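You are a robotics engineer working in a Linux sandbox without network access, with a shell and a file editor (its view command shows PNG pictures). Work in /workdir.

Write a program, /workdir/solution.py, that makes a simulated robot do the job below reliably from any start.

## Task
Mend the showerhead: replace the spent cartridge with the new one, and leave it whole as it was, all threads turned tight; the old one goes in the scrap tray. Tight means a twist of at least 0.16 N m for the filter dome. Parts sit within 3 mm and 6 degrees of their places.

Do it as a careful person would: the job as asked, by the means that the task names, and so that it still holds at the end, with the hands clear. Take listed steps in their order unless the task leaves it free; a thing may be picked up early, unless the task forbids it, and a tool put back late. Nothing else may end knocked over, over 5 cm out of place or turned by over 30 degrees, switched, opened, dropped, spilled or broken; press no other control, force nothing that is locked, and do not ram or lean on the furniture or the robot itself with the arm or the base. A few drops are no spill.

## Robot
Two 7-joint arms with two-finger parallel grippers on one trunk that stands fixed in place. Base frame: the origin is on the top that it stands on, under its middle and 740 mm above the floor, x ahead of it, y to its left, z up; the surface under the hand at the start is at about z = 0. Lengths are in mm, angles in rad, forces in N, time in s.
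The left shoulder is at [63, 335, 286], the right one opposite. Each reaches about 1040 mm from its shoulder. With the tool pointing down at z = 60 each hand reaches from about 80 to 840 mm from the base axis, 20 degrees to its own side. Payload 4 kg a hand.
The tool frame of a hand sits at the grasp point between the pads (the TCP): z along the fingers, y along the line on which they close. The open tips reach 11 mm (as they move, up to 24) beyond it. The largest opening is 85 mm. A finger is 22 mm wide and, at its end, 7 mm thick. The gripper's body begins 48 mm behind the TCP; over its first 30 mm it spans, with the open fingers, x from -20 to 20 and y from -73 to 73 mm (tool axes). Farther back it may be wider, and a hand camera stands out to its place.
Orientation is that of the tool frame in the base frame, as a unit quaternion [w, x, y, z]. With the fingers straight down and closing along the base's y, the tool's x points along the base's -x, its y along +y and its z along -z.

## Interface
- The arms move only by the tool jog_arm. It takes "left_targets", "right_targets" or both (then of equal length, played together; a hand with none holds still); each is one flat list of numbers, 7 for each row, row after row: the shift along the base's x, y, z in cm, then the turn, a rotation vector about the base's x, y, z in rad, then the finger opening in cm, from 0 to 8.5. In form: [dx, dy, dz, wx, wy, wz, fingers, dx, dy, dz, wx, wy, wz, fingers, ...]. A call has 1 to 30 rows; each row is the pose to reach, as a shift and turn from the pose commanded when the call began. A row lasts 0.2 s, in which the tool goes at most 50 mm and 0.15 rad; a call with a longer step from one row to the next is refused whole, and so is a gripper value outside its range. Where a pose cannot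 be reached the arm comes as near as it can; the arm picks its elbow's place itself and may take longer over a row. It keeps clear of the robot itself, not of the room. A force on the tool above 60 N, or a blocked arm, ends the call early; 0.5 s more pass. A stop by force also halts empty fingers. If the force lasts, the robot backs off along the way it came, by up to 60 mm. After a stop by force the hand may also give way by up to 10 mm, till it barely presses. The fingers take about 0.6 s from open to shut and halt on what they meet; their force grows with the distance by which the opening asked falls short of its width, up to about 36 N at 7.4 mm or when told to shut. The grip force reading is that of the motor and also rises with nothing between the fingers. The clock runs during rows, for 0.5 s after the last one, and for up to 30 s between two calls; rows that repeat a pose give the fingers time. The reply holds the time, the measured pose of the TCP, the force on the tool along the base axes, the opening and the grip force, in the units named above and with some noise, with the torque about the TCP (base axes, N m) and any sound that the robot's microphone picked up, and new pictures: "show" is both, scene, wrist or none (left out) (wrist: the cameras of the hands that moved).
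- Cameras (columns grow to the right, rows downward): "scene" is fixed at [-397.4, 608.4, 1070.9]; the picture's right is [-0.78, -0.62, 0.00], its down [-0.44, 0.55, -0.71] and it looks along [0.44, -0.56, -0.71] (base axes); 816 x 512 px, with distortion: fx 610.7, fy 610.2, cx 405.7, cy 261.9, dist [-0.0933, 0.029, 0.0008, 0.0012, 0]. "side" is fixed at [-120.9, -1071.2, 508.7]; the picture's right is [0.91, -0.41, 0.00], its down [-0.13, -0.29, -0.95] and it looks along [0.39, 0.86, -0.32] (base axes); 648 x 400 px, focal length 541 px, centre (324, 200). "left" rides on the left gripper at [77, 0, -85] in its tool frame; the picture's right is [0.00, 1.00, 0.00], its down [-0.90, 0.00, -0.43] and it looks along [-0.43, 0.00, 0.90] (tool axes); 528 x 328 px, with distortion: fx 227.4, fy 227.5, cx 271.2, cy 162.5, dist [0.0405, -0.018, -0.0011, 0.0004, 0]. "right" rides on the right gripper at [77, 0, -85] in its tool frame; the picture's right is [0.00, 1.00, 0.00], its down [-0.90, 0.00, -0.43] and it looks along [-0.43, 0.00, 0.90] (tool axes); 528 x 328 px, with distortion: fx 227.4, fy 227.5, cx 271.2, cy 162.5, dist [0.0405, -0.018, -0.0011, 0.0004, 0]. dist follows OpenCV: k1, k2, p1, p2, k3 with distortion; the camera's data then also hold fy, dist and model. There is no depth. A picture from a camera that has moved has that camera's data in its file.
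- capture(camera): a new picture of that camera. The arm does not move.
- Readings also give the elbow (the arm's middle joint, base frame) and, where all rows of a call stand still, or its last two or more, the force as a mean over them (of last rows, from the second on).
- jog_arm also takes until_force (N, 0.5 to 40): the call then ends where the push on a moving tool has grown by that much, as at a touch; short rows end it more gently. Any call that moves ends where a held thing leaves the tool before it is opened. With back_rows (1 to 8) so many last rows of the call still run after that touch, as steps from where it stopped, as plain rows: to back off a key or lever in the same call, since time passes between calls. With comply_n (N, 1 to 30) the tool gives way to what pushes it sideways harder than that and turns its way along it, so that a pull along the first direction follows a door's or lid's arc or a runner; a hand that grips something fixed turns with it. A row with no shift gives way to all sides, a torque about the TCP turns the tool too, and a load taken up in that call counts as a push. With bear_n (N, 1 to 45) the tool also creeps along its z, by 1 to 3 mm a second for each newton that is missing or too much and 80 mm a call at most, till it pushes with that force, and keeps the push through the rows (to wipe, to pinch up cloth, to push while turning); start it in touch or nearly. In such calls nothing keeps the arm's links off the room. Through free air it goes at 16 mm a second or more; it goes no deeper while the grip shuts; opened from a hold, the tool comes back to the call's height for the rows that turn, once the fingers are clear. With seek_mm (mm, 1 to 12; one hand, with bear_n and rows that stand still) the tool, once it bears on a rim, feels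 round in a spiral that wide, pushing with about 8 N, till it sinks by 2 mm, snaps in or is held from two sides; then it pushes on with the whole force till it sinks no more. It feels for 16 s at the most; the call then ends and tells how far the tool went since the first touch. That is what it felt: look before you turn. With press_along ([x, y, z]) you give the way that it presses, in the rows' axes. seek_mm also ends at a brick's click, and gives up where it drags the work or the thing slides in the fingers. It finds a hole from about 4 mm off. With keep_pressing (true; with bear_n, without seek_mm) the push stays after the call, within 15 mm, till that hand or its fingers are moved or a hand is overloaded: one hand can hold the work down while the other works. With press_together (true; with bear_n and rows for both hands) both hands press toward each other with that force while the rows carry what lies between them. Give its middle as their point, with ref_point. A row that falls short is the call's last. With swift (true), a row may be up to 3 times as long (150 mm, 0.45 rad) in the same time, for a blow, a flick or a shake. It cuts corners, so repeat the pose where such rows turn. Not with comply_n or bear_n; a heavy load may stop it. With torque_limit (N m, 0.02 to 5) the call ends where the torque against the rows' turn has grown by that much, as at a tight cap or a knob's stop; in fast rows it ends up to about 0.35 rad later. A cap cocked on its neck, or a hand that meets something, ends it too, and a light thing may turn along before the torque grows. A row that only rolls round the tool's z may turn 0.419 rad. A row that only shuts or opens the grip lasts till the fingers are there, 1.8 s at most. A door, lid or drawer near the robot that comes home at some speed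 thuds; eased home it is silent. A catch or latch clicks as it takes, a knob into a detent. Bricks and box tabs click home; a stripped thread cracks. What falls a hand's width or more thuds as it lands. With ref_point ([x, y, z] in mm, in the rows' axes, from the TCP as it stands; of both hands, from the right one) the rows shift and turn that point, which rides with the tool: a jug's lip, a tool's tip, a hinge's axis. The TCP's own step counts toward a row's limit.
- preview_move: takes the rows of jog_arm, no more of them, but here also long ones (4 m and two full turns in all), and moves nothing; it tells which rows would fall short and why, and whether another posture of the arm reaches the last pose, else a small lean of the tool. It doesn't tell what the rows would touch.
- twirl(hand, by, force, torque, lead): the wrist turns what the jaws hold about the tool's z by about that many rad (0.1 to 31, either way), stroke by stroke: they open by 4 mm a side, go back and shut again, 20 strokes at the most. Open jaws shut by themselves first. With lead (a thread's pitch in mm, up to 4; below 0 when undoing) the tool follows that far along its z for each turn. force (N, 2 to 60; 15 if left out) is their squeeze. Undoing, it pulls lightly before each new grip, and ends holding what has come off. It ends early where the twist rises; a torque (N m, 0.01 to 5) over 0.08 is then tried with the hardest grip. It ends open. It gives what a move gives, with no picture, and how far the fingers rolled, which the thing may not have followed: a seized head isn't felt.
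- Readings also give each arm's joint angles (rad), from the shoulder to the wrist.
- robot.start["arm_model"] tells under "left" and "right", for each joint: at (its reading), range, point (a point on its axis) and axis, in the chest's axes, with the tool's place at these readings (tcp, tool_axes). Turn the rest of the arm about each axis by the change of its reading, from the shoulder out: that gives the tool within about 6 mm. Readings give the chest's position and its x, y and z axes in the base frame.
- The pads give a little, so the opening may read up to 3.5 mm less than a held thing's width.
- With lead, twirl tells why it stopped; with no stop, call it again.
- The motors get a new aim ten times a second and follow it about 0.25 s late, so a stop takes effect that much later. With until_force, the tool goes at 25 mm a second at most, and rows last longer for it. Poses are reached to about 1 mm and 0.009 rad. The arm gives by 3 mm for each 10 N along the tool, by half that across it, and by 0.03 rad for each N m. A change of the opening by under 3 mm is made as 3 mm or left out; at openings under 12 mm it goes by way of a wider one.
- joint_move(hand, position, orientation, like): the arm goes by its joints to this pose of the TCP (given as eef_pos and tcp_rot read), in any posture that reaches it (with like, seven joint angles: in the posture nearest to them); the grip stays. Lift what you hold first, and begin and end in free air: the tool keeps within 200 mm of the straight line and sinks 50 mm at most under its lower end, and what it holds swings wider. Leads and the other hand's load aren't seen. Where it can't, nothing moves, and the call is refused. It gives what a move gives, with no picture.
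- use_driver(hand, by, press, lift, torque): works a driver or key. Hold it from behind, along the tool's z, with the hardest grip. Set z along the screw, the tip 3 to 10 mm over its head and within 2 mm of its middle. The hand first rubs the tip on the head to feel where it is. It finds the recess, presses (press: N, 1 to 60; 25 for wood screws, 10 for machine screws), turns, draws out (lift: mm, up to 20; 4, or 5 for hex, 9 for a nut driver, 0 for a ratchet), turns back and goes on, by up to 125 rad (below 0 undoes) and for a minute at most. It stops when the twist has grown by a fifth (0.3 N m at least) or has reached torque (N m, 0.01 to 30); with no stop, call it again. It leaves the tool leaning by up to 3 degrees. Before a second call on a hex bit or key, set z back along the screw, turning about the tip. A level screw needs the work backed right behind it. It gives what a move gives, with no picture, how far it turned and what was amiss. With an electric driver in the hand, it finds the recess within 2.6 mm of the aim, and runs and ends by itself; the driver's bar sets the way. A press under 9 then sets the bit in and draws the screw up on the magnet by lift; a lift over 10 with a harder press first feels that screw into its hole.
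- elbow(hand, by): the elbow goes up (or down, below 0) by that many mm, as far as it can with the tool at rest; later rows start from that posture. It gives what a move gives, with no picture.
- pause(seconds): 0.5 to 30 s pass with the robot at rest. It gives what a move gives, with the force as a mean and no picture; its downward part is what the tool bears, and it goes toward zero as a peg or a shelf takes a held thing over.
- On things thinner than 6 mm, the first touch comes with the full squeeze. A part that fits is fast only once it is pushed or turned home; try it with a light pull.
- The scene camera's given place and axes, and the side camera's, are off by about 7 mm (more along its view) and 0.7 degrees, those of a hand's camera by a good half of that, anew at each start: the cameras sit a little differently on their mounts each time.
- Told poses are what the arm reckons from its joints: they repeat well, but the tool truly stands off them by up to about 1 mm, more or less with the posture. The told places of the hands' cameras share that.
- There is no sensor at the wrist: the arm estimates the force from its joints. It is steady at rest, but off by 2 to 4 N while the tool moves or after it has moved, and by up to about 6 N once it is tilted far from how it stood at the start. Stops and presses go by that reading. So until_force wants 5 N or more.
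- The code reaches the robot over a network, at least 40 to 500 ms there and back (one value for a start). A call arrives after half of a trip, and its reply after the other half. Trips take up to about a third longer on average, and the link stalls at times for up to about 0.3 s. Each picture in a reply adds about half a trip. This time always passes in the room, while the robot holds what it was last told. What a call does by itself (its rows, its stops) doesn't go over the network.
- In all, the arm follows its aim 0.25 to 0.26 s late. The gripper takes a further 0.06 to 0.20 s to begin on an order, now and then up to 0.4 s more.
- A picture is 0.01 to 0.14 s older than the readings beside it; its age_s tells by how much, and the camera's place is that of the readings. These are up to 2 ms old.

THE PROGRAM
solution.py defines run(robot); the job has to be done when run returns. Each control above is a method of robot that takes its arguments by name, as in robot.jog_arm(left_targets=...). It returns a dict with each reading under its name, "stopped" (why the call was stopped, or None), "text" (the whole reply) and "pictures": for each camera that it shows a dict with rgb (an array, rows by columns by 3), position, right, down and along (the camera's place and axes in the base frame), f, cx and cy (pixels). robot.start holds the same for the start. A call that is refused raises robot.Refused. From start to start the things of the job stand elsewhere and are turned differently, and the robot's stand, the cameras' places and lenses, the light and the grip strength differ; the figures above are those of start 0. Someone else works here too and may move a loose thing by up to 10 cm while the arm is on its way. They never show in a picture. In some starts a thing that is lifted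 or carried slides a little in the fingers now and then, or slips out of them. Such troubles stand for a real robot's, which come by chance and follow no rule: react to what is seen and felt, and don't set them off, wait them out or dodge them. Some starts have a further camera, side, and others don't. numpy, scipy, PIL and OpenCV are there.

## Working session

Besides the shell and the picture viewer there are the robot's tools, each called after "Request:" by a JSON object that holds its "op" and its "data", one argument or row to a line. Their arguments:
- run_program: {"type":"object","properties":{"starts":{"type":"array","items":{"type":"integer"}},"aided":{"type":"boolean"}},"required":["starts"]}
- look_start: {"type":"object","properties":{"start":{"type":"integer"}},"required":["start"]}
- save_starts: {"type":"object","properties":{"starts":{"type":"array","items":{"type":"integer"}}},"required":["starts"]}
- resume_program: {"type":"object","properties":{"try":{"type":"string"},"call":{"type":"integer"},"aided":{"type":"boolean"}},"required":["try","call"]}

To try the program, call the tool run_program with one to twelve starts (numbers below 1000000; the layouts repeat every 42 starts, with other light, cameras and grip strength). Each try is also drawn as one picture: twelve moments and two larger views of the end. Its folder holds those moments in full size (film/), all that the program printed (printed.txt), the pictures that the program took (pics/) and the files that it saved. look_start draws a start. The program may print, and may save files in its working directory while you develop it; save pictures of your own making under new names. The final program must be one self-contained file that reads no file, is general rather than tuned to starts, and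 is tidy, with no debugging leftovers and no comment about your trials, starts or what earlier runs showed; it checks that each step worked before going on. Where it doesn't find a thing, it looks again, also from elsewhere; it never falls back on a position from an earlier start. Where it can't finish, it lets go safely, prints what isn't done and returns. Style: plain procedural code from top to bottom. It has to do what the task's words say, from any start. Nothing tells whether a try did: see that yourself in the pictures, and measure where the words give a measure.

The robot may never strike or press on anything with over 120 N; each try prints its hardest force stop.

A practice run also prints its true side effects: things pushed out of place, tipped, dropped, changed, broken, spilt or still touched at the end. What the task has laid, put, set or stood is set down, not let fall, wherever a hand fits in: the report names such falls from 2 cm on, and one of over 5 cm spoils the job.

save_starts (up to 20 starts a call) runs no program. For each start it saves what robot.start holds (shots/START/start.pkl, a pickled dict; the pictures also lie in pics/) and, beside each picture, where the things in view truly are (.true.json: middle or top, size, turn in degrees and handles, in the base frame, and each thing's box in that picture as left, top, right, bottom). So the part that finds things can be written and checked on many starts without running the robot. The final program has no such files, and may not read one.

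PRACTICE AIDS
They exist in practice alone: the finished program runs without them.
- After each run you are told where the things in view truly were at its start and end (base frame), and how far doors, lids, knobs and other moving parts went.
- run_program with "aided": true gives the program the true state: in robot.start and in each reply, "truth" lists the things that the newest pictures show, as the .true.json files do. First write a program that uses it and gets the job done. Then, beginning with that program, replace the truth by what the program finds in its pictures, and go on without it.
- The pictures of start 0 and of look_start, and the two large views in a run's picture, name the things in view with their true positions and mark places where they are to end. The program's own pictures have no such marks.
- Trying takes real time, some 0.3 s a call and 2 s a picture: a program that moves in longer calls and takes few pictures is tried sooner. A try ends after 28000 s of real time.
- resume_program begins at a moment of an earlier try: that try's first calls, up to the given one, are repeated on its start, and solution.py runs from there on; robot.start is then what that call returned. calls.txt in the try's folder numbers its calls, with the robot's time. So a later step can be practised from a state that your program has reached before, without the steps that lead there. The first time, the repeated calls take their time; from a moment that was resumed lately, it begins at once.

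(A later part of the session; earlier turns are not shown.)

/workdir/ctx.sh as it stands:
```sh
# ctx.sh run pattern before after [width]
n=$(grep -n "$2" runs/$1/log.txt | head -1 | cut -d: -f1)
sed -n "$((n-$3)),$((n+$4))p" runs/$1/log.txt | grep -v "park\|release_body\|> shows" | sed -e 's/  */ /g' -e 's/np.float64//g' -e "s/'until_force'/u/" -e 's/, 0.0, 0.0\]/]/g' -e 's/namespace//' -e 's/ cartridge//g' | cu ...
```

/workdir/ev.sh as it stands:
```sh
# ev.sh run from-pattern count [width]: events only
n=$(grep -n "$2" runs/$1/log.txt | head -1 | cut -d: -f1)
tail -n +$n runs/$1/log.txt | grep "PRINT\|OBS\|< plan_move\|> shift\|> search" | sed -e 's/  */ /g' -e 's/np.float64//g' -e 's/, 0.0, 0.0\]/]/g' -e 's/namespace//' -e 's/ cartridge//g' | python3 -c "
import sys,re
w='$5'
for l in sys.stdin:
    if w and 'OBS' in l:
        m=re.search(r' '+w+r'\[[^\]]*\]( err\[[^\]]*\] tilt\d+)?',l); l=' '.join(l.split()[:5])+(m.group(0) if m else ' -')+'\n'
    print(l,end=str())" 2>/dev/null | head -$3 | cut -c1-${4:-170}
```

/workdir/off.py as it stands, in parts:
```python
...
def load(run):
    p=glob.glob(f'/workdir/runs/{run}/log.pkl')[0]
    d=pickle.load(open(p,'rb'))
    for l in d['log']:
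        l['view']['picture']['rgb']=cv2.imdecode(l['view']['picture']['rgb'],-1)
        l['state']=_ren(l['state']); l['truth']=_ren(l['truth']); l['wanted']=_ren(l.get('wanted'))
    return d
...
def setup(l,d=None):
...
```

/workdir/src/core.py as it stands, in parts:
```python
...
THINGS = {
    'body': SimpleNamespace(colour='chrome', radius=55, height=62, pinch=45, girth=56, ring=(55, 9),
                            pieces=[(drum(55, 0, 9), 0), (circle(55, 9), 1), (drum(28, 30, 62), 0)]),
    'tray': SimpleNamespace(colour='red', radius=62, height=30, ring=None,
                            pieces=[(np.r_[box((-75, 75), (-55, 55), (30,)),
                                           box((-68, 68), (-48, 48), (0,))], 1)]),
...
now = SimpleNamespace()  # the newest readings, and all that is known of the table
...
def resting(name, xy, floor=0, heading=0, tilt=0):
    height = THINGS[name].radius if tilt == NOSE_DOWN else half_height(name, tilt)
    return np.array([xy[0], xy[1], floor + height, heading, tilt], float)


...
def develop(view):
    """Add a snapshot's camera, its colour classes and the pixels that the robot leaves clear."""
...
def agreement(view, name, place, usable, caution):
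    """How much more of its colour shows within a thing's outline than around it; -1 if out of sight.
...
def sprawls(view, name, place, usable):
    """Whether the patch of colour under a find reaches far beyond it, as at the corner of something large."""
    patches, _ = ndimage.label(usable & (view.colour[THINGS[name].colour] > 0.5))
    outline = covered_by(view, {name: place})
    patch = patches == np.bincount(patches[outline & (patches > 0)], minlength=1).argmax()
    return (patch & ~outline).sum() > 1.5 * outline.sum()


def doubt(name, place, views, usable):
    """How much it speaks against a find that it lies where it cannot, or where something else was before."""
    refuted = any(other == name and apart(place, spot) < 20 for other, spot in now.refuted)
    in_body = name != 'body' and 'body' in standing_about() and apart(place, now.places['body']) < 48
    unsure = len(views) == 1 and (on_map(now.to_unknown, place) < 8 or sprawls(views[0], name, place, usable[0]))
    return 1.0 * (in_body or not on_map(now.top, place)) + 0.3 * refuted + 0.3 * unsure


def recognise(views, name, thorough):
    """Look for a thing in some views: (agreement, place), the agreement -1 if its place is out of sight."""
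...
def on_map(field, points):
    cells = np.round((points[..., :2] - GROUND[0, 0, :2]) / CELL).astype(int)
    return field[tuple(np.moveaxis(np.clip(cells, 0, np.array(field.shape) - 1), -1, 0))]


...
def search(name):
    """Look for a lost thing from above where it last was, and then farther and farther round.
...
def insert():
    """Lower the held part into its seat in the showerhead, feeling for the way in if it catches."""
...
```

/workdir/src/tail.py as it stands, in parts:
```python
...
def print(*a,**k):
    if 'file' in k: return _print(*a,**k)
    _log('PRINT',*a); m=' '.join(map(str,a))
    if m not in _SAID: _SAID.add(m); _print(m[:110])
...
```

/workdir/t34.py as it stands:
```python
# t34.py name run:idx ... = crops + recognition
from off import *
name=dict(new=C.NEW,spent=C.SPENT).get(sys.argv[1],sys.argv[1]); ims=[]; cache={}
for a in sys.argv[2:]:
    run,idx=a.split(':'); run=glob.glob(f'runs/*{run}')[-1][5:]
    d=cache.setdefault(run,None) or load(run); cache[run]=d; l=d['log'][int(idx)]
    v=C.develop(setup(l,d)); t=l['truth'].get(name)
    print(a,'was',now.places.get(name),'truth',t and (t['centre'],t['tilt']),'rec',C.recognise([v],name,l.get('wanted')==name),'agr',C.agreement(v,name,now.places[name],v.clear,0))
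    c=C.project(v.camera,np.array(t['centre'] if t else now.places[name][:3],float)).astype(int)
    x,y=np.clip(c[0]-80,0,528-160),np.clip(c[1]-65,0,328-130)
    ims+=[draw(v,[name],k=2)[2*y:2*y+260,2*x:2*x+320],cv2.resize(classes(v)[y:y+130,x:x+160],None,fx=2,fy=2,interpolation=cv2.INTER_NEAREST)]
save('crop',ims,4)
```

Request:
{"op": "run_program", "data": {
  "starts": [241,242,300,301,302,303,304,305,306,307,308,309],
  "aided": true
}}

```text
start 241: the program ran to its end; ended at 874 s after 626 calls; force stops 0; side effects: none; picture: runs/042_start241/film.png
truly, at the start (base frame, mm): showerhead body middle [129.0, -185.0, 31.0], turned -80.0 degrees; new cartridge middle [196.0, -394.0, 33.0], turned -46.0 degrees; filter dome middle [129.0, -185.0, 94.0], turned -80.0 degrees; shower scrap top [189.0, 70.0, 4.0], turned -118.0 degrees; leaflet middle [407.0, -299.0, 133.0], turned -85.0 degrees
truly, at the end (base frame, mm): showerhead body middle [128.0, -186.0, 31.0], turned -84.0 degrees; new cartridge middle [128.0, -186.0, 61.0], turned -35.0 degrees; filter dome middle [128.0, -186.0, 94.0], turned -86.0 degrees; spent cartridge middle [181.0, 88.0, 25.0], turned -9.0 degrees; shower scrap top [189.0, 70.0, 4.0], turned -118.0 degrees
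CHAOS dome 197
the spent cartridge slipped out of the fingers
CHAOS spent 223
CHAOS new c 196
no hand can take the new cartridge where it is
the new cartridge is no longer between the fingers
the dome is no longer between the fingers
The showerhead is mended.

start 242: the program ran to its end; ended at 381 s after 216 calls; force stops 0; side effects: none; picture: runs/042_start242/film.png
truly, at the start (base frame, mm): showerhead body middle [54.0, 188.0, 31.0], turned 14.0 degrees; new cartridge middle [249.0, 327.0, 33.0], turned 64.0 degrees; filter dome middle [54.0, 188.0, 94.0], turned 14.0 degrees; shower scrap top [157.0, -76.0, 4.0], turned 63.0 degrees; scrap tray middle [157.0, -76.0, 15.0], turned 63.0 degrees
truly, at the end (base frame, mm): 
CHAOS dome 253
Stopped: the dome is nowhere to be seen. Not done: take the cap off; put the spent cartridge in the scrap tray

start 300: the program ran to its end; ended at 790 s after 453 calls; force stops 0; side effects: none; picture: runs/042_start300/film.png
truly, at the start (base frame, mm): showerhead body middle [247.0, -112.0, 31.0], turned -73.0 degrees; new cartridge middle [162.0, -258.0, 33.0], turned 161.0 degrees; filter dome middle [247.0, -112.0, 94.0], turned -73.0 degrees; shower scrap top [133.0, 139.0, 4.0], turned -76.0 degrees; leaflet middle [498.0, -230.0, 133.0], turned -101.0 degrees
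truly, at the end (base frame, mm): showerhead body middle [246.0, -114.0, 31.0], turned -83.0 degrees; new cartridge middle [246.0, -114.0, 61.0], turned 152.0 degrees; filter dome middle [246.0, -114.0, 94.0], turned -36.0 degrees; spent cartridge middle [133.0, 147.0, 25.0], turned -15.0 degrees; shower scrap top [132.0, 141.0, 4.0], turned -77.0 degrees
the dome slipped out of the fingers
CHAOS spent 158
CHAOS spent 120
CHAOS spent 144
The showerhead is mended.

start 301: the program ran to its end; ended at 692 s after 396 calls; force stops 0; side effects: none; picture: runs/042_start301/film.png
truly, at the start (base frame, mm): showerhead body middle [327.0, 244.0, 31.0], turned -103.0 degrees; new cartridge middle [229.0, 122.0, 33.0], turned 119.0 degrees; filter dome middle [327.0, 244.0, 94.0], turned -103.0 degrees; shower scrap top [293.0, 475.0, 4.0], turned -119.0 degrees; leaflet middle [497.0, 69.0, 133.0], turned -126.0 degrees; scrap tray middle [293.0, 475.0, 15.0], turned -119.0 degrees
truly, at the end (base frame, mm): showerhead body middle [327.0, 245.0, 31.0], turned -106.0 degrees; new cartridge middle [327.0, 245.0, 61.0], turned 113.0 degrees; filter dome middle [327.0, 245.0, 94.0], turned -51.0 degrees; spent cartridge middle [287.0, 459.0, 37.0], turned -73.0 degrees; shower scrap top [293.0, 475.0, 4.0], turned -119.0 degrees; leaflet middle [497.0, 69.0, 133.0], turned -126.0 degrees
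CHAOS cap 288
CHAOS spent 62
CHAOS cap 41
The showerhead is mended.

start 302: the program ran to its end; ended at 784 s after 454 calls; force stops 0; side effects: none; picture: runs/042_start302/film.png
truly, at the start (base frame, mm): showerhead body middle [181.0, -29.0, 31.0], turned -53.0 degrees; new cartridge middle [236.0, -170.0, 33.0], turned -43.0 degrees; filter dome middle [181.0, -29.0, 94.0], turned -53.0 degrees; shower scrap top [251.0, 153.0, 4.0], turned -89.0 degrees; leaflet middle [481.0, -128.0, 133.0], turned -72.0 degrees; scrap tray middle [251.0, 153.0, 15.0], turned -89.0 degrees
truly, at the end (base frame, mm): showerhead body middle [229.0, -64.0, 31.0], turned -53.0 degrees; new cartridge middle [229.0, -64.0, 61.0], turned -43.0 degrees; strainer cap middle [229.0, -64.0, 91.0], turned 26.0 degrees; filter dome middle [58.0, -51.0, 42.0], turned -146.0 degrees; spent cartridge middle [254.0, 154.0, 37.0], turned -142.0 degrees; shower scrap top [251.0, 153.0, 4.0], turned -89.0 degrees; scrap tray middle [251.0, 153.0, 15.0], turned -89.0 degrees
CHAOS cap 268
CHAOS dome 133
the fingers did not close on the dome
no hand can take the dome where it is
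Stopped: the dome is nowhere to be seen. Not done: put the dome on the showerhead; screw the dome tight; slide

start 303: the program ran to its end; ended at 674 s after 432 calls; force stops 0; side effects: none; picture: runs/042_start303/film.png
truly, at the start (base frame, mm): showerhead body middle [185.0, -236.0, 31.0], turned 70.0 degrees; new cartridge middle [311.0, -303.0, 33.0], turned -154.0 degrees; filter dome middle [185.0, -236.0, 94.0], turned 70.0 degrees; shower scrap top [210.0, -506.0, 4.0], turned 83.0 degrees; scrap tray middle [210.0, -506.0, 15.0], turned 83.0 degrees
truly, at the end (base frame, mm): showerhead body middle [186.0, -248.0, 31.0], turned 47.0 degrees; new cartridge middle [186.0, -248.0, 61.0], turned 152.0 degrees; filter dome middle [186.0, -248.0, 94.0], turned -173.0 degrees; spent cartridge middle [213.0, -506.0, 37.0], turned 99.0 degrees; shower scrap top [210.0, -506.0, 4.0], turned 83.0 degrees; scrap tray middle [210.0, -506.0, 15.0], turned 83.0 degrees; leaflet middle [-131.0, -323.0, 133.0], turned 98.0 degrees
CHAOS dome 223
CHAOS cap 135
CHAOS cap 109
The showerhead is mended.

start 304: the program ran to its end; ended at 624 s after 356 calls; force stops 0; side effects: none; picture: runs/042_start304/film.png
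truly, at the start (base frame, mm): showerhead body middle [203.0, -1.0, 31.0], turned -88.0 degrees; new cartridge middle [177.0, -162.0, 33.0], turned -9.0 degrees; filter dome middle [203.0, -1.0, 94.0], turned -88.0 degrees; shower scrap top [261.0, 158.0, 4.0], turned -98.0 degrees; leaflet middle [486.0, -64.0, 133.0], turned -82.0 degrees; scrap tray middle [261.0, 158.0, 15.0], turned -98.0 degrees
truly, at the end (base frame, mm): showerhead body middle [205.0, -5.0, 31.0], turned -99.0 degrees; new cartridge middle [205.0, -5.0, 61.0], turned -64.0 degrees; filter dome middle [205.0, -5.0, 94.0], turned -11.0 degrees; spent cartridge middle [265.0, 184.0, 37.0], turned -129.0 degrees; shower scrap top [261.0, 158.0, 4.0], turned -98.0 degrees
CHAOS dome 290
CHAOS cap 201
The showerhead is mended.

start 305: the program ran to its end; ended at 653 s after 392 calls; force stops 0; side effects: none; picture: runs/042_start305/film.png
truly, at the start (base frame, mm): showerhead body middle [132.0, 92.0, 31.0], turned 61.0 degrees; new cartridge middle [1.0, 175.0, 33.0], turned -2.0 degrees; filter dome middle [132.0, 92.0, 94.0], turned 61.0 degrees; shower scrap top [133.0, -107.0, 4.0], turned 108.0 degrees; scrap tray middle [133.0, -107.0, 15.0], turned 108.0 degrees
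truly, at the end (base frame, mm): showerhead body middle [132.0, 96.0, 31.0], turned 59.0 degrees; new cartridge middle [132.0, 96.0, 61.0], turned 7.0 degrees; filter dome middle [132.0, 96.0, 94.0], turned 129.0 degrees; spent cartridge middle [130.0, -121.0, 25.0], turned 9.0 degrees; shower scrap top [133.0, -107.0, 4.0], turned 108.0 degrees
CHAOS dome 74
CHAOS cap 114
CHAOS new c 86
The showerhead is mended.

start 306: the program ran to its end; ended at 440 s after 273 calls; force stops 0; side effects: none; picture: runs/042_start306/film.png
truly, at the start (base frame, mm): showerhead body middle [8.0, -178.0, 31.0], turned -109.0 degrees; new cartridge middle [225.0, -433.0, 33.0], turned 129.0 degrees; filter dome middle [8.0, -178.0, 94.0], turned -109.0 degrees; shower scrap top [179.0, -153.0, 4.0], turned -111.0 degrees; leaflet middle [388.0, -90.0, 133.0], turned -88.0 degrees; scrap tray middle [179.0, -153.0, 15.0], turned -111.0 degrees
truly, at the end (base frame, mm): showerhead body middle [47.0, -160.0, 31.0], turned -111.0 degrees; new cartridge middle [225.0, -433.0, 33.0], turned 129.0 degrees; strainer cap middle [154.0, -190.0, 11.0], turned -110.0 degrees; filter dome middle [180.0, 50.0, 42.0], turned 171.0 degrees; spent cartridge middle [47.0, -159.0, 61.0], turned -111.0 degrees; shower scrap top [179.0, -153.0, 4.0], turned -111.0 degrees
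CHAOS cap 164
Stopped: the cap is nowhere to be seen. Not done: put the spent cartridge in the scrap tray; put the new cartr

start 307: the program ran to its end; ended at 963 s after 655 calls; force stops 0; side effects: none; picture: runs/042_start307/film.png
truly, at the start (base frame, mm): showerhead body middle [221.0, 301.0, 31.0], turned -128.0 degrees; new cartridge middle [21.0, 115.0, 33.0], turned -136.0 degrees; filter dome middle [221.0, 301.0, 94.0], turned -128.0 degrees; shower scrap top [185.0, 565.0, 4.0], turned -51.0 degrees; leaflet middle [464.0, 234.0, 133.0], turned -97.0 degrees; scrap tray middle [185.0, 565.0, 15.0], turned -51.0 degrees
truly, at the end (base frame, mm): showerhead body middle [222.0, 303.0, 31.0], turned -128.0 degrees; new cartridge middle [69.0, 46.0, 33.0], turned -140.0 degrees; strainer cap middle [206.0, 98.0, 7.0], turned -135.0 degrees; filter dome middle [126.0, 264.0, 28.0], turned -137.0 degrees; spent cartridge middle [195.0, 554.0, 25.0], turned -60.0 degrees; shower scrap top [185.0, 565.0, 4.0], turned -51.0 degrees; scrap tray middle [185.0, 565.0, 15.0], turned -51.0 degrees
CHAOS dome 178
CHAOS spent 318
CHAOS spent 45
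no hand can take the new cartridge where it is
the new cartridge is no longer between the fingers
Stopped: the new cartridge is nowhere to be seen. Not done: put the new cartridge on the showerhead; press the

start 308: the program ran to its end; ended at 599 s after 341 calls; force stops 0; side effects: none; picture: runs/042_start308/film.png
truly, at the start (base frame, mm): showerhead body middle [294.0, 304.0, 31.0], turned -124.0 degrees; new cartridge middle [99.0, 224.0, 33.0], turned 125.0 degrees; filter dome middle [294.0, 304.0, 94.0], turned -124.0 degrees; shower scrap top [425.0, 534.0, 4.0], turned -157.0 degrees; leaflet middle [533.0, 180.0, 133.0], turned -127.0 degrees; scrap tray middle [425.0, 534.0, 15.0], turned -157.0 degrees
truly, at the end (base frame, mm): showerhead body middle [298.0, 309.0, 31.0], turned -128.0 degrees; new cartridge middle [298.0, 309.0, 61.0], turned 0.0 degrees; filter dome middle [298.0, 309.0, 94.0], turned -26.0 degrees; spent cartridge middle [427.0, 534.0, 37.0], turned 147.0 degrees; shower scrap top [425.0, 534.0, 4.0], turned -157.0 degrees
The showerhead is mended.

start 309: the program ran to its end; ended at 747 s after 398 calls; force stops 0; side effects: none; picture: runs/042_start309/film.png
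truly, at the start (base frame, mm): showerhead body middle [231.0, 40.0, 31.0], turned -52.0 degrees; new cartridge middle [57.0, -84.0, 33.0], turned -120.0 degrees; filter dome middle [231.0, 40.0, 94.0], turned -52.0 degrees; shower scrap top [217.0, 227.0, 4.0], turned -75.0 degrees; leaflet middle [496.0, 18.0, 133.0], turned -95.0 degrees; scrap tray middle [217.0, 227.0, 15.0], turned -75.0 degrees
truly, at the end (base frame, mm): showerhead body middle [231.0, 44.0, 31.0], turned -57.0 degrees; new cartridge middle [231.0, 44.0, 61.0], turned -35.0 degrees; filter dome middle [231.0, 44.0, 94.0], turned -35.0 degrees; spent cartridge middle [219.0, 232.0, 25.0], turned -164.0 degrees; shower scrap top [221.0, 229.0, 4.0], turned -73.0 degrees
CHAOS cap 168
CHAOS spent 186
CHAOS dome 59
The showerhead is mended.
```

```bash
cd /workdir; python3 - <<'EOF'
import sys; sys.path.insert(0,'/workdir')
from off import *
for run,n in (('042_start307',C.NEW),('042_start242','dome'),('042_start302','dome'),('042_start306','cap')):
    d=load(run); last=None; print(run)
    for i,l in enumerate(d['log']):
        t=l['truth'].get(n); c=t and (t['centre'],t['tilt'])
        if c!=last: print(' ',i,l['time'],c,end=' |'); last=c
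    print()
EOF
sh ev.sh 042_start307 "CHAOS spent 45" 70 150 new | grep -v "spent -"
```

```text
042_start307
  0 2.7 ([21.0, 115.0, 33.0], 0) |  39 372.8 ([67.0, 50.0, 33.0], 0) |  40 375.6 ([69.0, 46.0, 33.0], 0) |
042_start242
  0 4.1 ([54.0, 188.0, 94.0], 0) |  11 243.7 ([54.0, 190.0, 99.0], 0) |  13 252.3 ([54.0, 189.0, 111.0], 0) |  14 253.7 ([54.0, 190.0, 119.0], 0) |  15 255.0 ([54.0, 190.0, 127.0], 1) |  16 268.9 None |
042_start302
  0 4.4 ([181.0, -29.0, 94.0], 0) |  11 200.8 ([181.0, -30.0, 99.0], 0) |  13 210.7 ([180.0, -30.0, 111.0], 1) |  14 212.3 ([181.0, -30.0, 118.0], 1) |  15 214.0 ([181.0, -30.0, 126.0], 1) |  16 220.3 ([60.0, -169.0, 80.0], 0) |  17 229.5 ([60.0, -170.0, 42.0], 0) |  48 572.0 ([58.0, -51.0, 42.0], 180) |
042_start306
  24 300.5 ([47.0, -160.0, 91.0], 0) |  26 307.5 ([47.0, -159.0, 103.0], 1) |  27 308.7 ([47.0, -159.0, 111.0], 0) |  28 309.9 ([47.0, -160.0, 119.0], 0) |  29 321.4 ([154.0, -190.0, 11.0], 0) |  39 411.4 None |  41 431.9 ([154.0, -190.0, 11.0], 0) |
[ 313.3] PRINT CHAOS spent 45
[ 319.3] > search spent
[ 323.6] OBS#33 r body -
[ 328.1] < plan_move (hand='left', grasp=array([260.31, 20.61, 33.87, -0.77, 0.3 ]), rise=45, pitch=0, goal='tray') 0.7s
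[ 341.1] OBS#35 l None -
[ 351.6] OBS#36 l tray -
[ 353.2] OBS#37 l tray -
[ 367.8] < plan_move (hand='right', grasp=array([ 14.33, 106.41, 58. , 1.31, 0. ]), rise=45, pitch=0, goal='body') 0.5s
[ 372.8] OBS#39 r new -
[ 372.8] > search new
[ 375.6] OBS#40 r new new[75.5, 38.4, 20.5, -0.8, 1.6] err[6.5, -7.6] tilt0
[ 375.6] < plan_move None 0.0s
[ 375.6] < plan_move None 0.1s
[ 375.6] PRINT no hand can take the new where it is
[ 379.4] > search new
[ 381.1] OBS#41 r new new[71.0, 42.3, 20.5, 2.1, 1.6] err[2.0, -3.7] tilt0
[ 384.7] OBS#42 r body -
[ 384.7] < plan_move None 0.0s
[ 384.7] < plan_move None 0.1s
[ 384.7] PRINT no hand can take the new where it is
[ 389.4] > search new
[ 391.5] OBS#43 r new -
[ 395.4] OBS#44 r new new[69.5, 46.0, 33.0] err[0.5, -0.0] tilt0
[ 401.3] OBS#45 r body -
[ 401.3] < plan_move None 0.0s
[ 403.3] < plan_move (hand='right', grasp=array([73.16, 52.29, 55.94, 1.05, 0.55]), rise=45, pitch=0, goal='table') 0.6s
[ 407.2] OBS#46 r new new[68.8, 46.0, 33.0] err[-0.2, -0.0] tilt0
[ 411.0] OBS#47 r None -
[ 411.0] PRINT the new is no longer between the fingers
[ 420.0] OBS#48 r body -
[ 420.0] < plan_move None 0.0s
[ 420.0] < plan_move (hand='right', grasp=array([73.78, 54.65, 53.75, 1.05, 0.8 ]), rise=(45.246106069139685), pitch=0, goal='table') 0.6s
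[ 424.0] OBS#49 r new -
[ 424.0] > search new
[ 425.9] OBS#50 r new -
[ 429.9] OBS#51 r new new[67.7, 47.1, 33.0] err[-1.3, 1.1] tilt0
[ 429.9] < plan_move None 0.0s
[ 429.9] < plan_move (hand='right', grasp=array([69.81, 50.71, 57.37, 1.05, 0.3 ]), rise=45, pitch=0, goal='table') 0.6s
[ 434.0] OBS#52 r new new[69.5, 46.6, 33.0] err[0.5, 0.6] tilt0
[ 437.7] OBS#53 r None -
[ 437.7] PRINT the new is no longer between the fingers
[ 446.6] OBS#54 r body -
[ 446.6] < plan_move None 0.0s
[ 446.6] < plan_move (hand='right', grasp=array([71.61, 50.2 , 57.37, 1.05, 0.3 ]), rise=45, pitch=0, goal='table') 0.8s
[ 450.8] OBS#55 r new new[69.2, 46.4, 33.0] err[0.2, 0.4] tilt0
[ 454.6] OBS#56 r None -
[ 454.6] PRINT the new is no longer between the fingers
[ 463.1] OBS#57 r body -
[ 463.1] < plan_move None 0.0s
[ 463.1] < plan_move (hand='right', grasp=array([74.26, 55.11, 53.75, 1.05, 0.8 ]), rise=(45.246106069139685), pitch=0, goal='table') 0.7s
[ 466.9] OBS#58 r new -
[ 466.9] > search new
[ 469.1] OBS#59 r new -
[ 473.6] OBS#60 r new new[68.4, 47.1, 33.0] err[-0.6, 1.1] tilt0
[ 473.6] < plan_move None 0.0s
[ 473.6] < plan_move (hand='right', grasp=array([72.06, 53.42, 55.94, 1.05, 0.55]), rise=45, pitch=0, goal='table') 0.9s
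[ 478.9] OBS#61 r new new[69.2, 46.3, 33.0] err[0.2, 0.3] tilt0
[ 482.7] OBS#62 r None -
[ 482.7] PRINT the new is no longer between the fingers
[ 491.8] OBS#63 r body new[69.2, 45.6, 33.0] err[0.2, -0.4] tilt0
[ 491.8] < plan_move None 0.0s
[ 491.8] < plan_move (hand='right', grasp=array([74.17, 54.28, 53.75, 1.05, 0.8 ]), rise=(45.246106069139685), pitch=0, goal='table') 0.8s
[ 496.4] OBS#64 r new -
[ 496.4] > search new
[ 499.0] OBS#65 r new -
[ 503.9] OBS#66 r new new[68.5, 46.9, 33.0] err[-0.5, 0.9] tilt0
[ 503.9] < plan_move None 0.0s
```

```bash
cd /workdir && python3 t34.py new 042_start307:39 042_start307:40 042_start307:43 042_start307:46 042_start307:47 042_start307:49 042_start307:50 042_start307:53 2>&1 | sed 's/np.float64//g;s/  */ /g' | cut -c1-200
```

```text
042_start307:39 was [ 14.33 106.41 33. 0. 0. ] truth ([67.0, 50.0, 33.0], 0) rec ((0.31087477463000823), array([55.25, 68. , 33. , 0. , 0. ])) agr -0.08213007939048111
042_start307:40 was [ 14.33 106.41 33. 0. 0. ] truth ([69.0, 46.0, 33.0], 0) rec ((0.5035215817723558), array([75.5 , 38.4 , 20.5 , -0.8 , 1.57])) agr 0.0
042_start307:43 was [71. 42.35 20.5 2.06 1.57] truth ([69.0, 46.0, 33.0], 0) rec ((0.33491605971037053), array([68.75, 45. , 33. , 0. , 0. ])) agr 0.35495273768901825
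042_start307:46 was [69.5 45.95 33. 0. 0. ] truth ([69.0, 46.0, 33.0], 0) rec ((0.8985192276537418), array([68.75, 45.95, 33. , 0. , 0. ])) agr 0.7928234338760376
042_start307:47 was [68.75 45.95 33. 0. 0. ] truth ([69.0, 46.0, 33.0], 0) rec (-1, None) agr -1
042_start307:49 was [68.75 45.95 33. 0. 0. ] truth ([69.0, 46.0, 33.0], 0) rec (-1, None) agr -1
042_start307:50 was [68.75 45.95 33. 0. 0. ] truth ([69.0, 46.0, 33.0], 0) rec ((0.2627733758760773), array([71.5, 48. , 33. , 0. , 0. ])) agr -1
042_start307:53 was [69.54 46.62 33. 0. 0. ] truth ([69.0, 46.0, 33.0], 0) rec (-1, None) agr -1
```

View /workdir/v/crop.png

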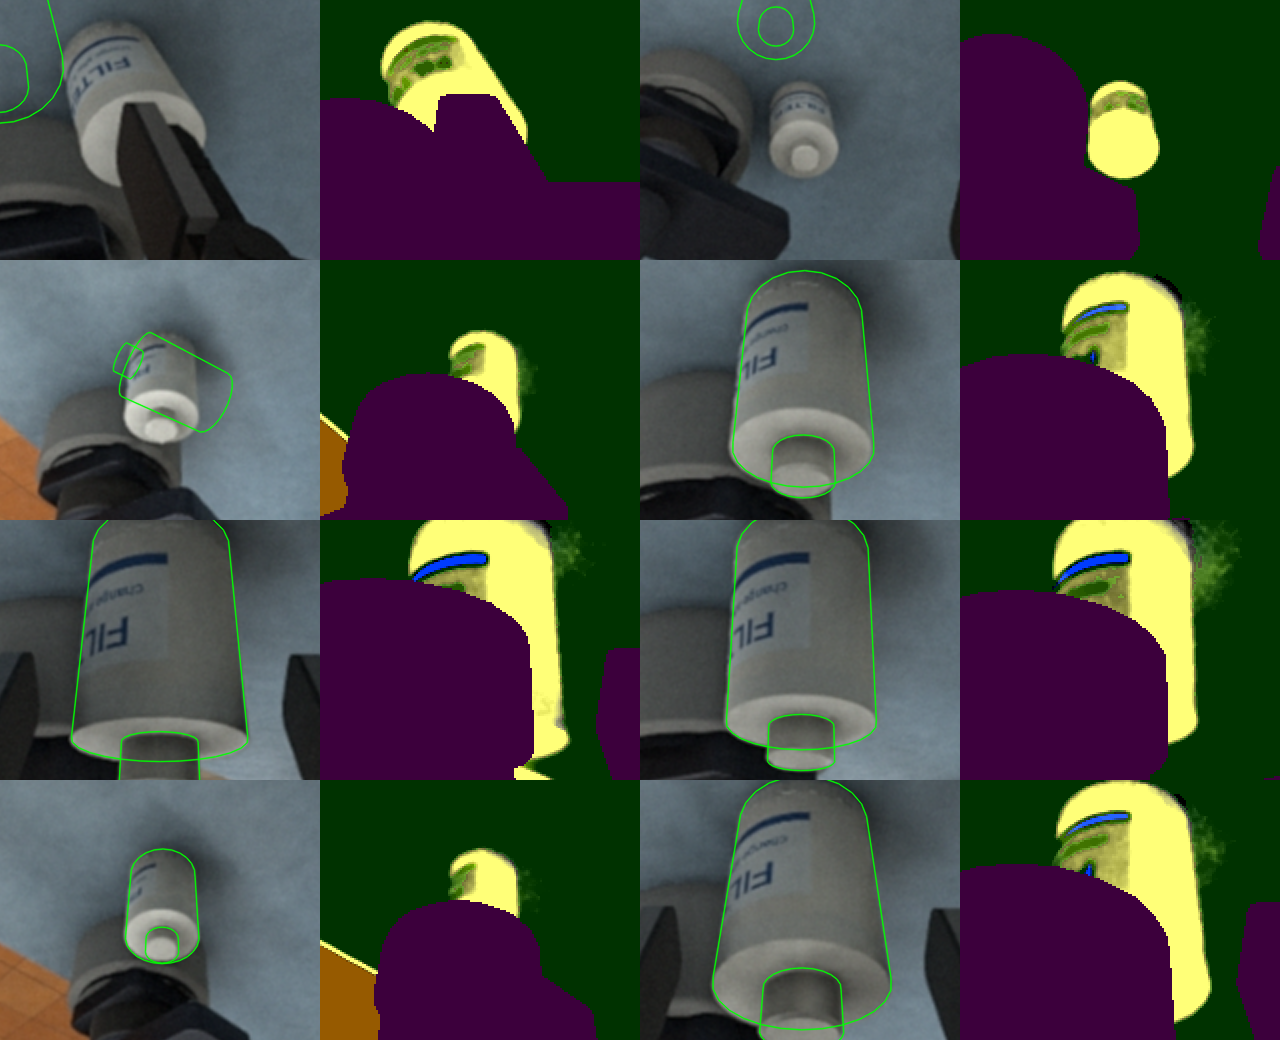

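```bash
cd /workdir; cat t35.py | head -60; sh ev.sh 042_start306 "CHAOS cap" 22 150 cap; sh ev.sh 042_start302 "CHAOS dome" 50 150 dome | grep -v "dome -$\|body -$"; sh ctx.sh 042_start242 "CHAOS dome" 4 1 170; sh ctx.sh 042_start302 "CHAOS dome" 6 1 170
```

```text
# t35.py module name batches : recognition incl. pose class, lost (thorough) and tracked
import sys, importlib
sys.path.insert(0,'/workdir/src')
sys.modules['core']=importlib.import_module(sys.argv[1])
from off import *
import os, collections
from multiprocessing import Pool
cv2.setNumThreads(1)
name=dict(new=C.NEW,spent=C.SPENT).get(sys.argv[2],sys.argv[2])
def one(run):
    try: d=load(run)
    except Exception as e: return []
    out=[]; cnt=collections.Counter()
    for i,l in enumerate(d['log']):
        if i<6 or not l['truth'] or 'tray' not in l['state']['places']: continue
        v=setup(l,d)
        if name in now.stack or C.is_held(name) or name not in now.places: continue
        t=l['truth'].get(name)
        try: C.develop(v)
        except Exception: continue
        vis=False
        if t:
            c=np.array(t['centre'],float); px=C.project(v.camera,c)
            vis=(40<px[0]<488 and 40<px[1]<288 and v.clear[int(px[1]),int(px[0])] and C.apart(c,v.camera.position)<max(130,1.2*v.camera.position[2]) and 0<c[2]<46)
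        key=(min((0,90,113,180),key=lambda a:abs(a-t['tilt'])),'low' if v.camera.position[2]<150 else 'hi') if vis else None
        cnt[key]+=1
        if cnt[key]>(4 if not key or key[0]==0 else 14): continue
        tr=C.recognise([v],name,False) if vis and name not in now.lost else None
        now.lost.add(name); now.refuted=[]
        out.append((run,i,key,t and c,C.recognise([v],name,True) if not key or key[1]=='hi' else None,tr))
    return out
if __name__=='__main__':
    runs=sorted(r for r in os.listdir('runs') if r[:3] in sys.argv[3].split(',') and os.path.exists(f'runs/{r}/log.pkl'))
    res=[x for o in Pool(2).map(one,runs,1) for x in o]
    for j,tag in ((4,'lost'),(5,'tracked')):
        st=collections.defaultdict(collections.Counter); bad=[]
        for r in res:
            if r[j] is None: continue
            val,pl=r[j]; k=r[2]
            o='none' if val<0.5 else 'false' if r[3] is None or C.apart(pl,r[3])>30 else 'ok' if not k else int(round(np.degrees(pl[4])+.01))
            st[k][o]+=1
            if k and o!=k[0] or o=='false': bad.append(f'{r[0]}:{r[1]}')
        print(tag,{k:dict(v) for k,v in sorted(st.items(),key=str)}); open(f'bad_{tag}.txt','w').write(' '.join(bad))
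[ 314.9] PRINT CHAOS cap 164
[ 320.1] > search cap
[ 321.4] OBS#29 l cap -
[ 326.1] OBS#30 l cap -
[ 329.4] OBS#31 l cap -
[ 334.4] OBS#32 l cap -
[ 340.4] OBS#33 l cap -
[ 345.8] OBS#34 l cap -
[ 364.9] OBS#35 r cap -
[ 374.0] OBS#36 r cap -
[ 381.1] OBS#37 r cap -
[ 389.9] OBS#38 r cap -
[ 411.4] OBS#39 l cap -
[ 427.6] OBS#40 r cap -
[ 431.9] OBS#41 r cap -
[ 431.9] PRINT Stopped: the cap is nowhere to be seen. Not done: put the spent in the scrap tray; put the new on the showerhead; press the new home; p
[ 565.0] PRINT CHAOS dome 133
[ 570.5] > search dome
[ 598.8] < plan_move (hand='left', grasp=array([230.13, -64.3 , 106.92, -1.83, 0. ]), rise=(79.75), pitch=0, goal='table') 1.3s
[ 609.2] OBS#56 l None -
[ 611.5] PRINT the fingers did not close on the dome
[ 617.2] > search dome
[ 632.9] OBS#60 l dome dome[-4.8, -91.0, 28.0, -2.6, 2.0] err[-62.8, -40.0] tilt180
[ 636.3] < plan_move None 0.0s
[ 636.3] < plan_move None 0.1s
[ 636.3] PRINT no hand can take the dome where it is
[ 640.5] > search dome
[ 657.2] OBS#65 l dome dome[17.0, -111.5, 28.0, -2.1, 2.0] err[-41.0, -60.5] tilt180
[ 662.6] < plan_move None 0.0s
[ 662.6] < plan_move (hand='left', grasp=array([ 21.09, -104.01, 42.39, -2.07, 0.6 ]), rise=(60.35870609898415), pitch=-1.5707963267948966, goal='tabl
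[ 668.0] > search dome
[ 670.7] OBS#68 l dome dome[70.0, -52.3, 28.0, -2.1, 2.0] err[12.0, -1.3] tilt180
[ 670.7] < plan_move None 0.0s
[ 670.7] < plan_move None 0.1s
[ 670.7] PRINT no hand can take the dome where it is
[ 675.5] > search dome
[ 260.5] jog_ r 15 [200.1 109.1 74. 1.83 -0. ] w 61.3 F [-0.5, 3.7, -1.6] Mz 0.13 e 79 
[ 260.5] > lose dome
[ 260.5] < lose None 0.0s
[ 260.5] PRINT CHAOS dome 253
[ 260.5] > recover
[ 562.6] elbo l 0 {'by': 300} [ 60.4 -170.5 74.4 -2.36 0. ] w 55.7 F [-3.2, -2.2, 1.9] Mz -0.08 e 58 left hand out of reach, approached as far as the arm can: row 1
[ 565.0] jog_ l 6 [179.9 -95.4 170.9 -1.8 -0. ] w 61.2 F [-1.6, 0.0, 0.1] Mz -0.24 e 31 
[ 565.0] > lose dome
[ 565.0] < lose None 0.0s
[ 565.0] PRINT CHAOS dome 133
[ 565.0] > recover
```

```bash
cd /workdir && python3 t34.py cap 042_start306:29 042_start306:30 042_start306:31 042_start306:32 2>&1 | sed 's/np.float64//g;s/  */ /g' | cut -c1-200
```

```text
042_start306:29 was [ 184.85 -251. 7. 0. 0. ] truth ([154.0, -190.0, 11.0], 0) rec ((0.21024569976759888), array([ 154., -186., 11., 0., 0.])) agr 0.0
042_start306:30 was [ 184.85 -251. 7. 0. 0. ] truth ([154.0, -190.0, 11.0], 0) rec ((0.398989976628775), array([ 153.25, -189.25, 11. , 0. , 0. ])) agr 0.0
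042_start306:31 was [ 184.85 -251. 7. 0. 0. ] truth ([154.0, -190.0, 11.0], 0) rec ((0.25524276233768584), array([ 153.25, -188.5 , 11. , 0. , 0. ])) agr 0.0
042_start306:32 was [ 184.85 -251. 7. 0. 0. ] truth ([154.0, -190.0, 11.0], 0) rec ((0.006308428137217992), array([ 152.5, -191. , 11. , 0. , 0. ])) agr -1
```

View /workdir/v/crop.png

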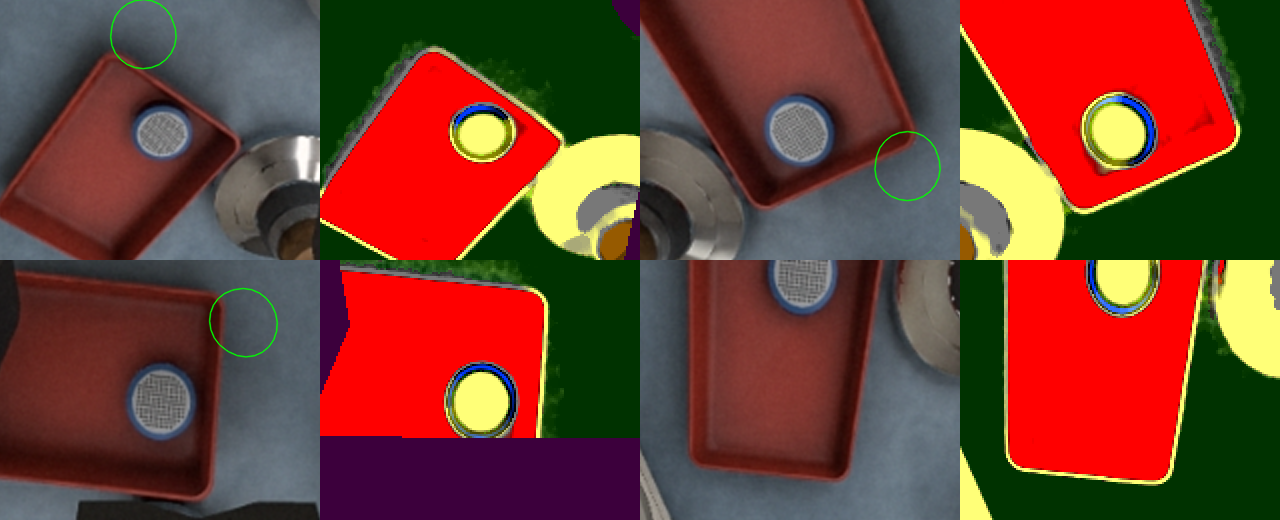

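```bash
cd /workdir && cat > t44.py <<'EOF'
# outcomes of real slips
import glob,re,pickle,sys,numpy as np
for f in sorted(sum([glob.glob(f'runs/{p}_*/log.txt') for p in sys.argv[1:]],[])):
    L=open(f).read().split('\n'); d=None
    for i,l in enumerate(L):
        m=re.search(r'\[ *([\d.]+)\] PRINT the (\w+).* slipped out',l)
        if not m: continue
        d=d or pickle.load(open(f[:-3]+'pkl','rb'))
        js=[x for x in L[max(0,i-40):i] if 'jog_' in x or 'elbo' in x]
        st=[np.array(re.search(r'\[ *(-?[\d.]+ +-?[\d.]+ +-?[\d.]+) ',x[9:]).group(1).split(),float) for x in js[-2:]]
        t=float(m.group(1)); nxt=[e for e in d['log'] if e['time']>t]
        tr=nxt and [v for k,v in nxt[0]['truth'].items() if k.startswith(m.group(2))]
        print(f[5:8],f.split('start')[1][:-8],m.group(2),'z',round(st[1][2]),'side',round(np.hypot(*(st[1]-st[0])[:2])),'->',tr and (round(np.hypot(*(np.array(tr[0]['centre'])-st[1])[:2])),tr[0]['centre'][2],tr[0]['tilt']))
EOF
python3 t44.py 025 026 027 029 030 031 032 034 035 039 040 042
```

```text
025 73 new z 83 side 0 -> (2, 33.0, 0)
025 73 new z 146 side 145 -> (12, 81.0, 71)
026 71 new z 89 side 0 -> (8, 33.0, 0)
026 73 dome z 159 side 106 -> (70, 42.0, 0)
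026 79 spent z 271 side 63 -> (68, 86.0, 27)
026 79 spent z 74 side 1 -> (60, 21.0, 90)
026 79 spent z 74 side 108 -> (53, 21.0, 90)
029 144 spent z 88 side 0 -> (5, 33.0, 0)
029 146 spent z 151 side 65 -> (97, 21.0, 90)
029 148 new z 88 side 0 -> (3, 33.0, 0)
030 151 dome z 173 side 0 -> (0, 99.0, 0)
030 157 new z 89 side 1 -> (2, 33.0, 0)
030 169 spent z 87 side 8 -> (8, 33.0, 0)
031 177 cap z 88 side 120 -> (67, 7.0, 0)
031 177 cap z 63 side 49 -> (32, 7.0, 0)
032 186 new z 89 side 0 -> (8, 33.0, 0)
032 186 dome z 97 side 149 -> (64, 42.0, 0)
032 193 new z 88 side 0 -> (7, 33.0, 0)
034 223 cap z 47 side 0 -> (5, 7.0, 0)
034 223 new z 94 side 176 -> (10, 21.0, 90)
034 224 spent z 88 side 1 -> (3, 33.0, 0)
034 226 new z 87 side 126 -> (5, 33.0, 0)
034 228 spent z 153 side 1 -> (5, 88.0, 1)
035 235 spent z 94 side 5 -> (5, 33.0, 0)
035 241 dome z 76 side 1 -> (7, 28.0, 90)
035 241 dome z 76 side 1 -> (25, 28.0, 90)
035 243 cap z 48 side 163 -> (2, 7.0, 0)
039 247 new z 89 side 0 -> (5, 33.0, 0)
039 249 spent z 141 side 1 -> (6, 89.0, 2)
039 249 cap z 109 side 115 -> (35, 7.0, 0)
039 252 new z 88 side 1 -> (14, 33.0, 0)
039 252 dome z 170 side 168 -> (439, 28.0, 90)
039 256 dome z 173 side 1 -> (1, 99.0, 0)
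039 256 cap z 48 side 364 -> (58, 7.0, 0)
040 290 spent z 148 side 1 -> (5, 91.0, 1)
042 241 spent z 120 side 206 -> (72, 33.0, 0)
042 300 dome z 174 side 2 -> (2, 99.0, 0)
```

```bash
cd /workdir; cp src/core.py src/core_v10.py; cat > t45.py <<'EOF'
from off import *
import sys
run,name=sys.argv[1],dict(new=C.NEW,spent=C.SPENT).get(sys.argv[2],sys.argv[2])
d=load(run)
for i in map(int,sys.argv[3:]):
    l=d['log'][i]; v=C.develop(setup(l,d)); t=l['truth'][name]
    p=C.resting(name,t['centre'],t['centre'][2]-C.THINGS[name].height/2)
    now.lost.add(name); now.refuted=[]
    r=C.recognise([v],name,True)
    print(i,'agr',round(C.agreement(v,name,p,v.clear,0),2),round(C.agreement(v,name,p,v.clear,1),2),'doubt',C.doubt(name,p,[v],[v.clear]),'unk',round(C.on_map(now.to_unknown,p)),'spr',C.sprawls(v,name,p,v.clear),'top',C.on_map(now.top,p),'rec',round(r[0],2),r[1])
EOF
python3 t45.py 042_start307 new 40 41 43 44 46 47 49 50 51 53
```

```text
40 agr 0.85 0.77 doubt 0.0 unk 277 spr False top True rec 0.5 [75.5  38.4  20.5  -0.8   1.57]
41 agr 0.83 0.77 doubt 0.0 unk 277 spr False top True rec 0.57 [71.   42.35 20.5   2.06  1.57]
43 agr 0.77 0.31 doubt 0.0 unk 277 spr False top True rec 0.33 [68.75 45.   33.    0.    0.  ]
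44 agr 0.88 0.67 doubt 0.0 unk 277 spr False top True rec 0.68 [67.75 47.25 33.    0.    0.  ]
46 agr 0.8 0.35 doubt 0.0 unk 277 spr False top True rec 0.36 [68.75 45.5  33.    0.    0.  ]
47 agr -1 -1 doubt 0.0 unk 277 spr False top True rec 0.18 [67.5  42.   20.5   1.23  1.57]
49 agr -1 -1 doubt 0.0 unk 277 spr False top True rec 0.29 [69.75 46.75 33.    0.    0.  ]
50 agr -1 -1 doubt 0.0 unk 277 spr False top True rec 0.26 [71.5 48.  33.   0.   0. ]
51 agr 0.85 0.8 doubt 0.0 unk 277 spr False top True rec 0.81 [68.5 46.5 33.   0.   0. ]
53 agr -1 -1 doubt 0.0 unk 277 spr False top True rec 0.31 [70.75 47.   33.    0.    0.  ]
```

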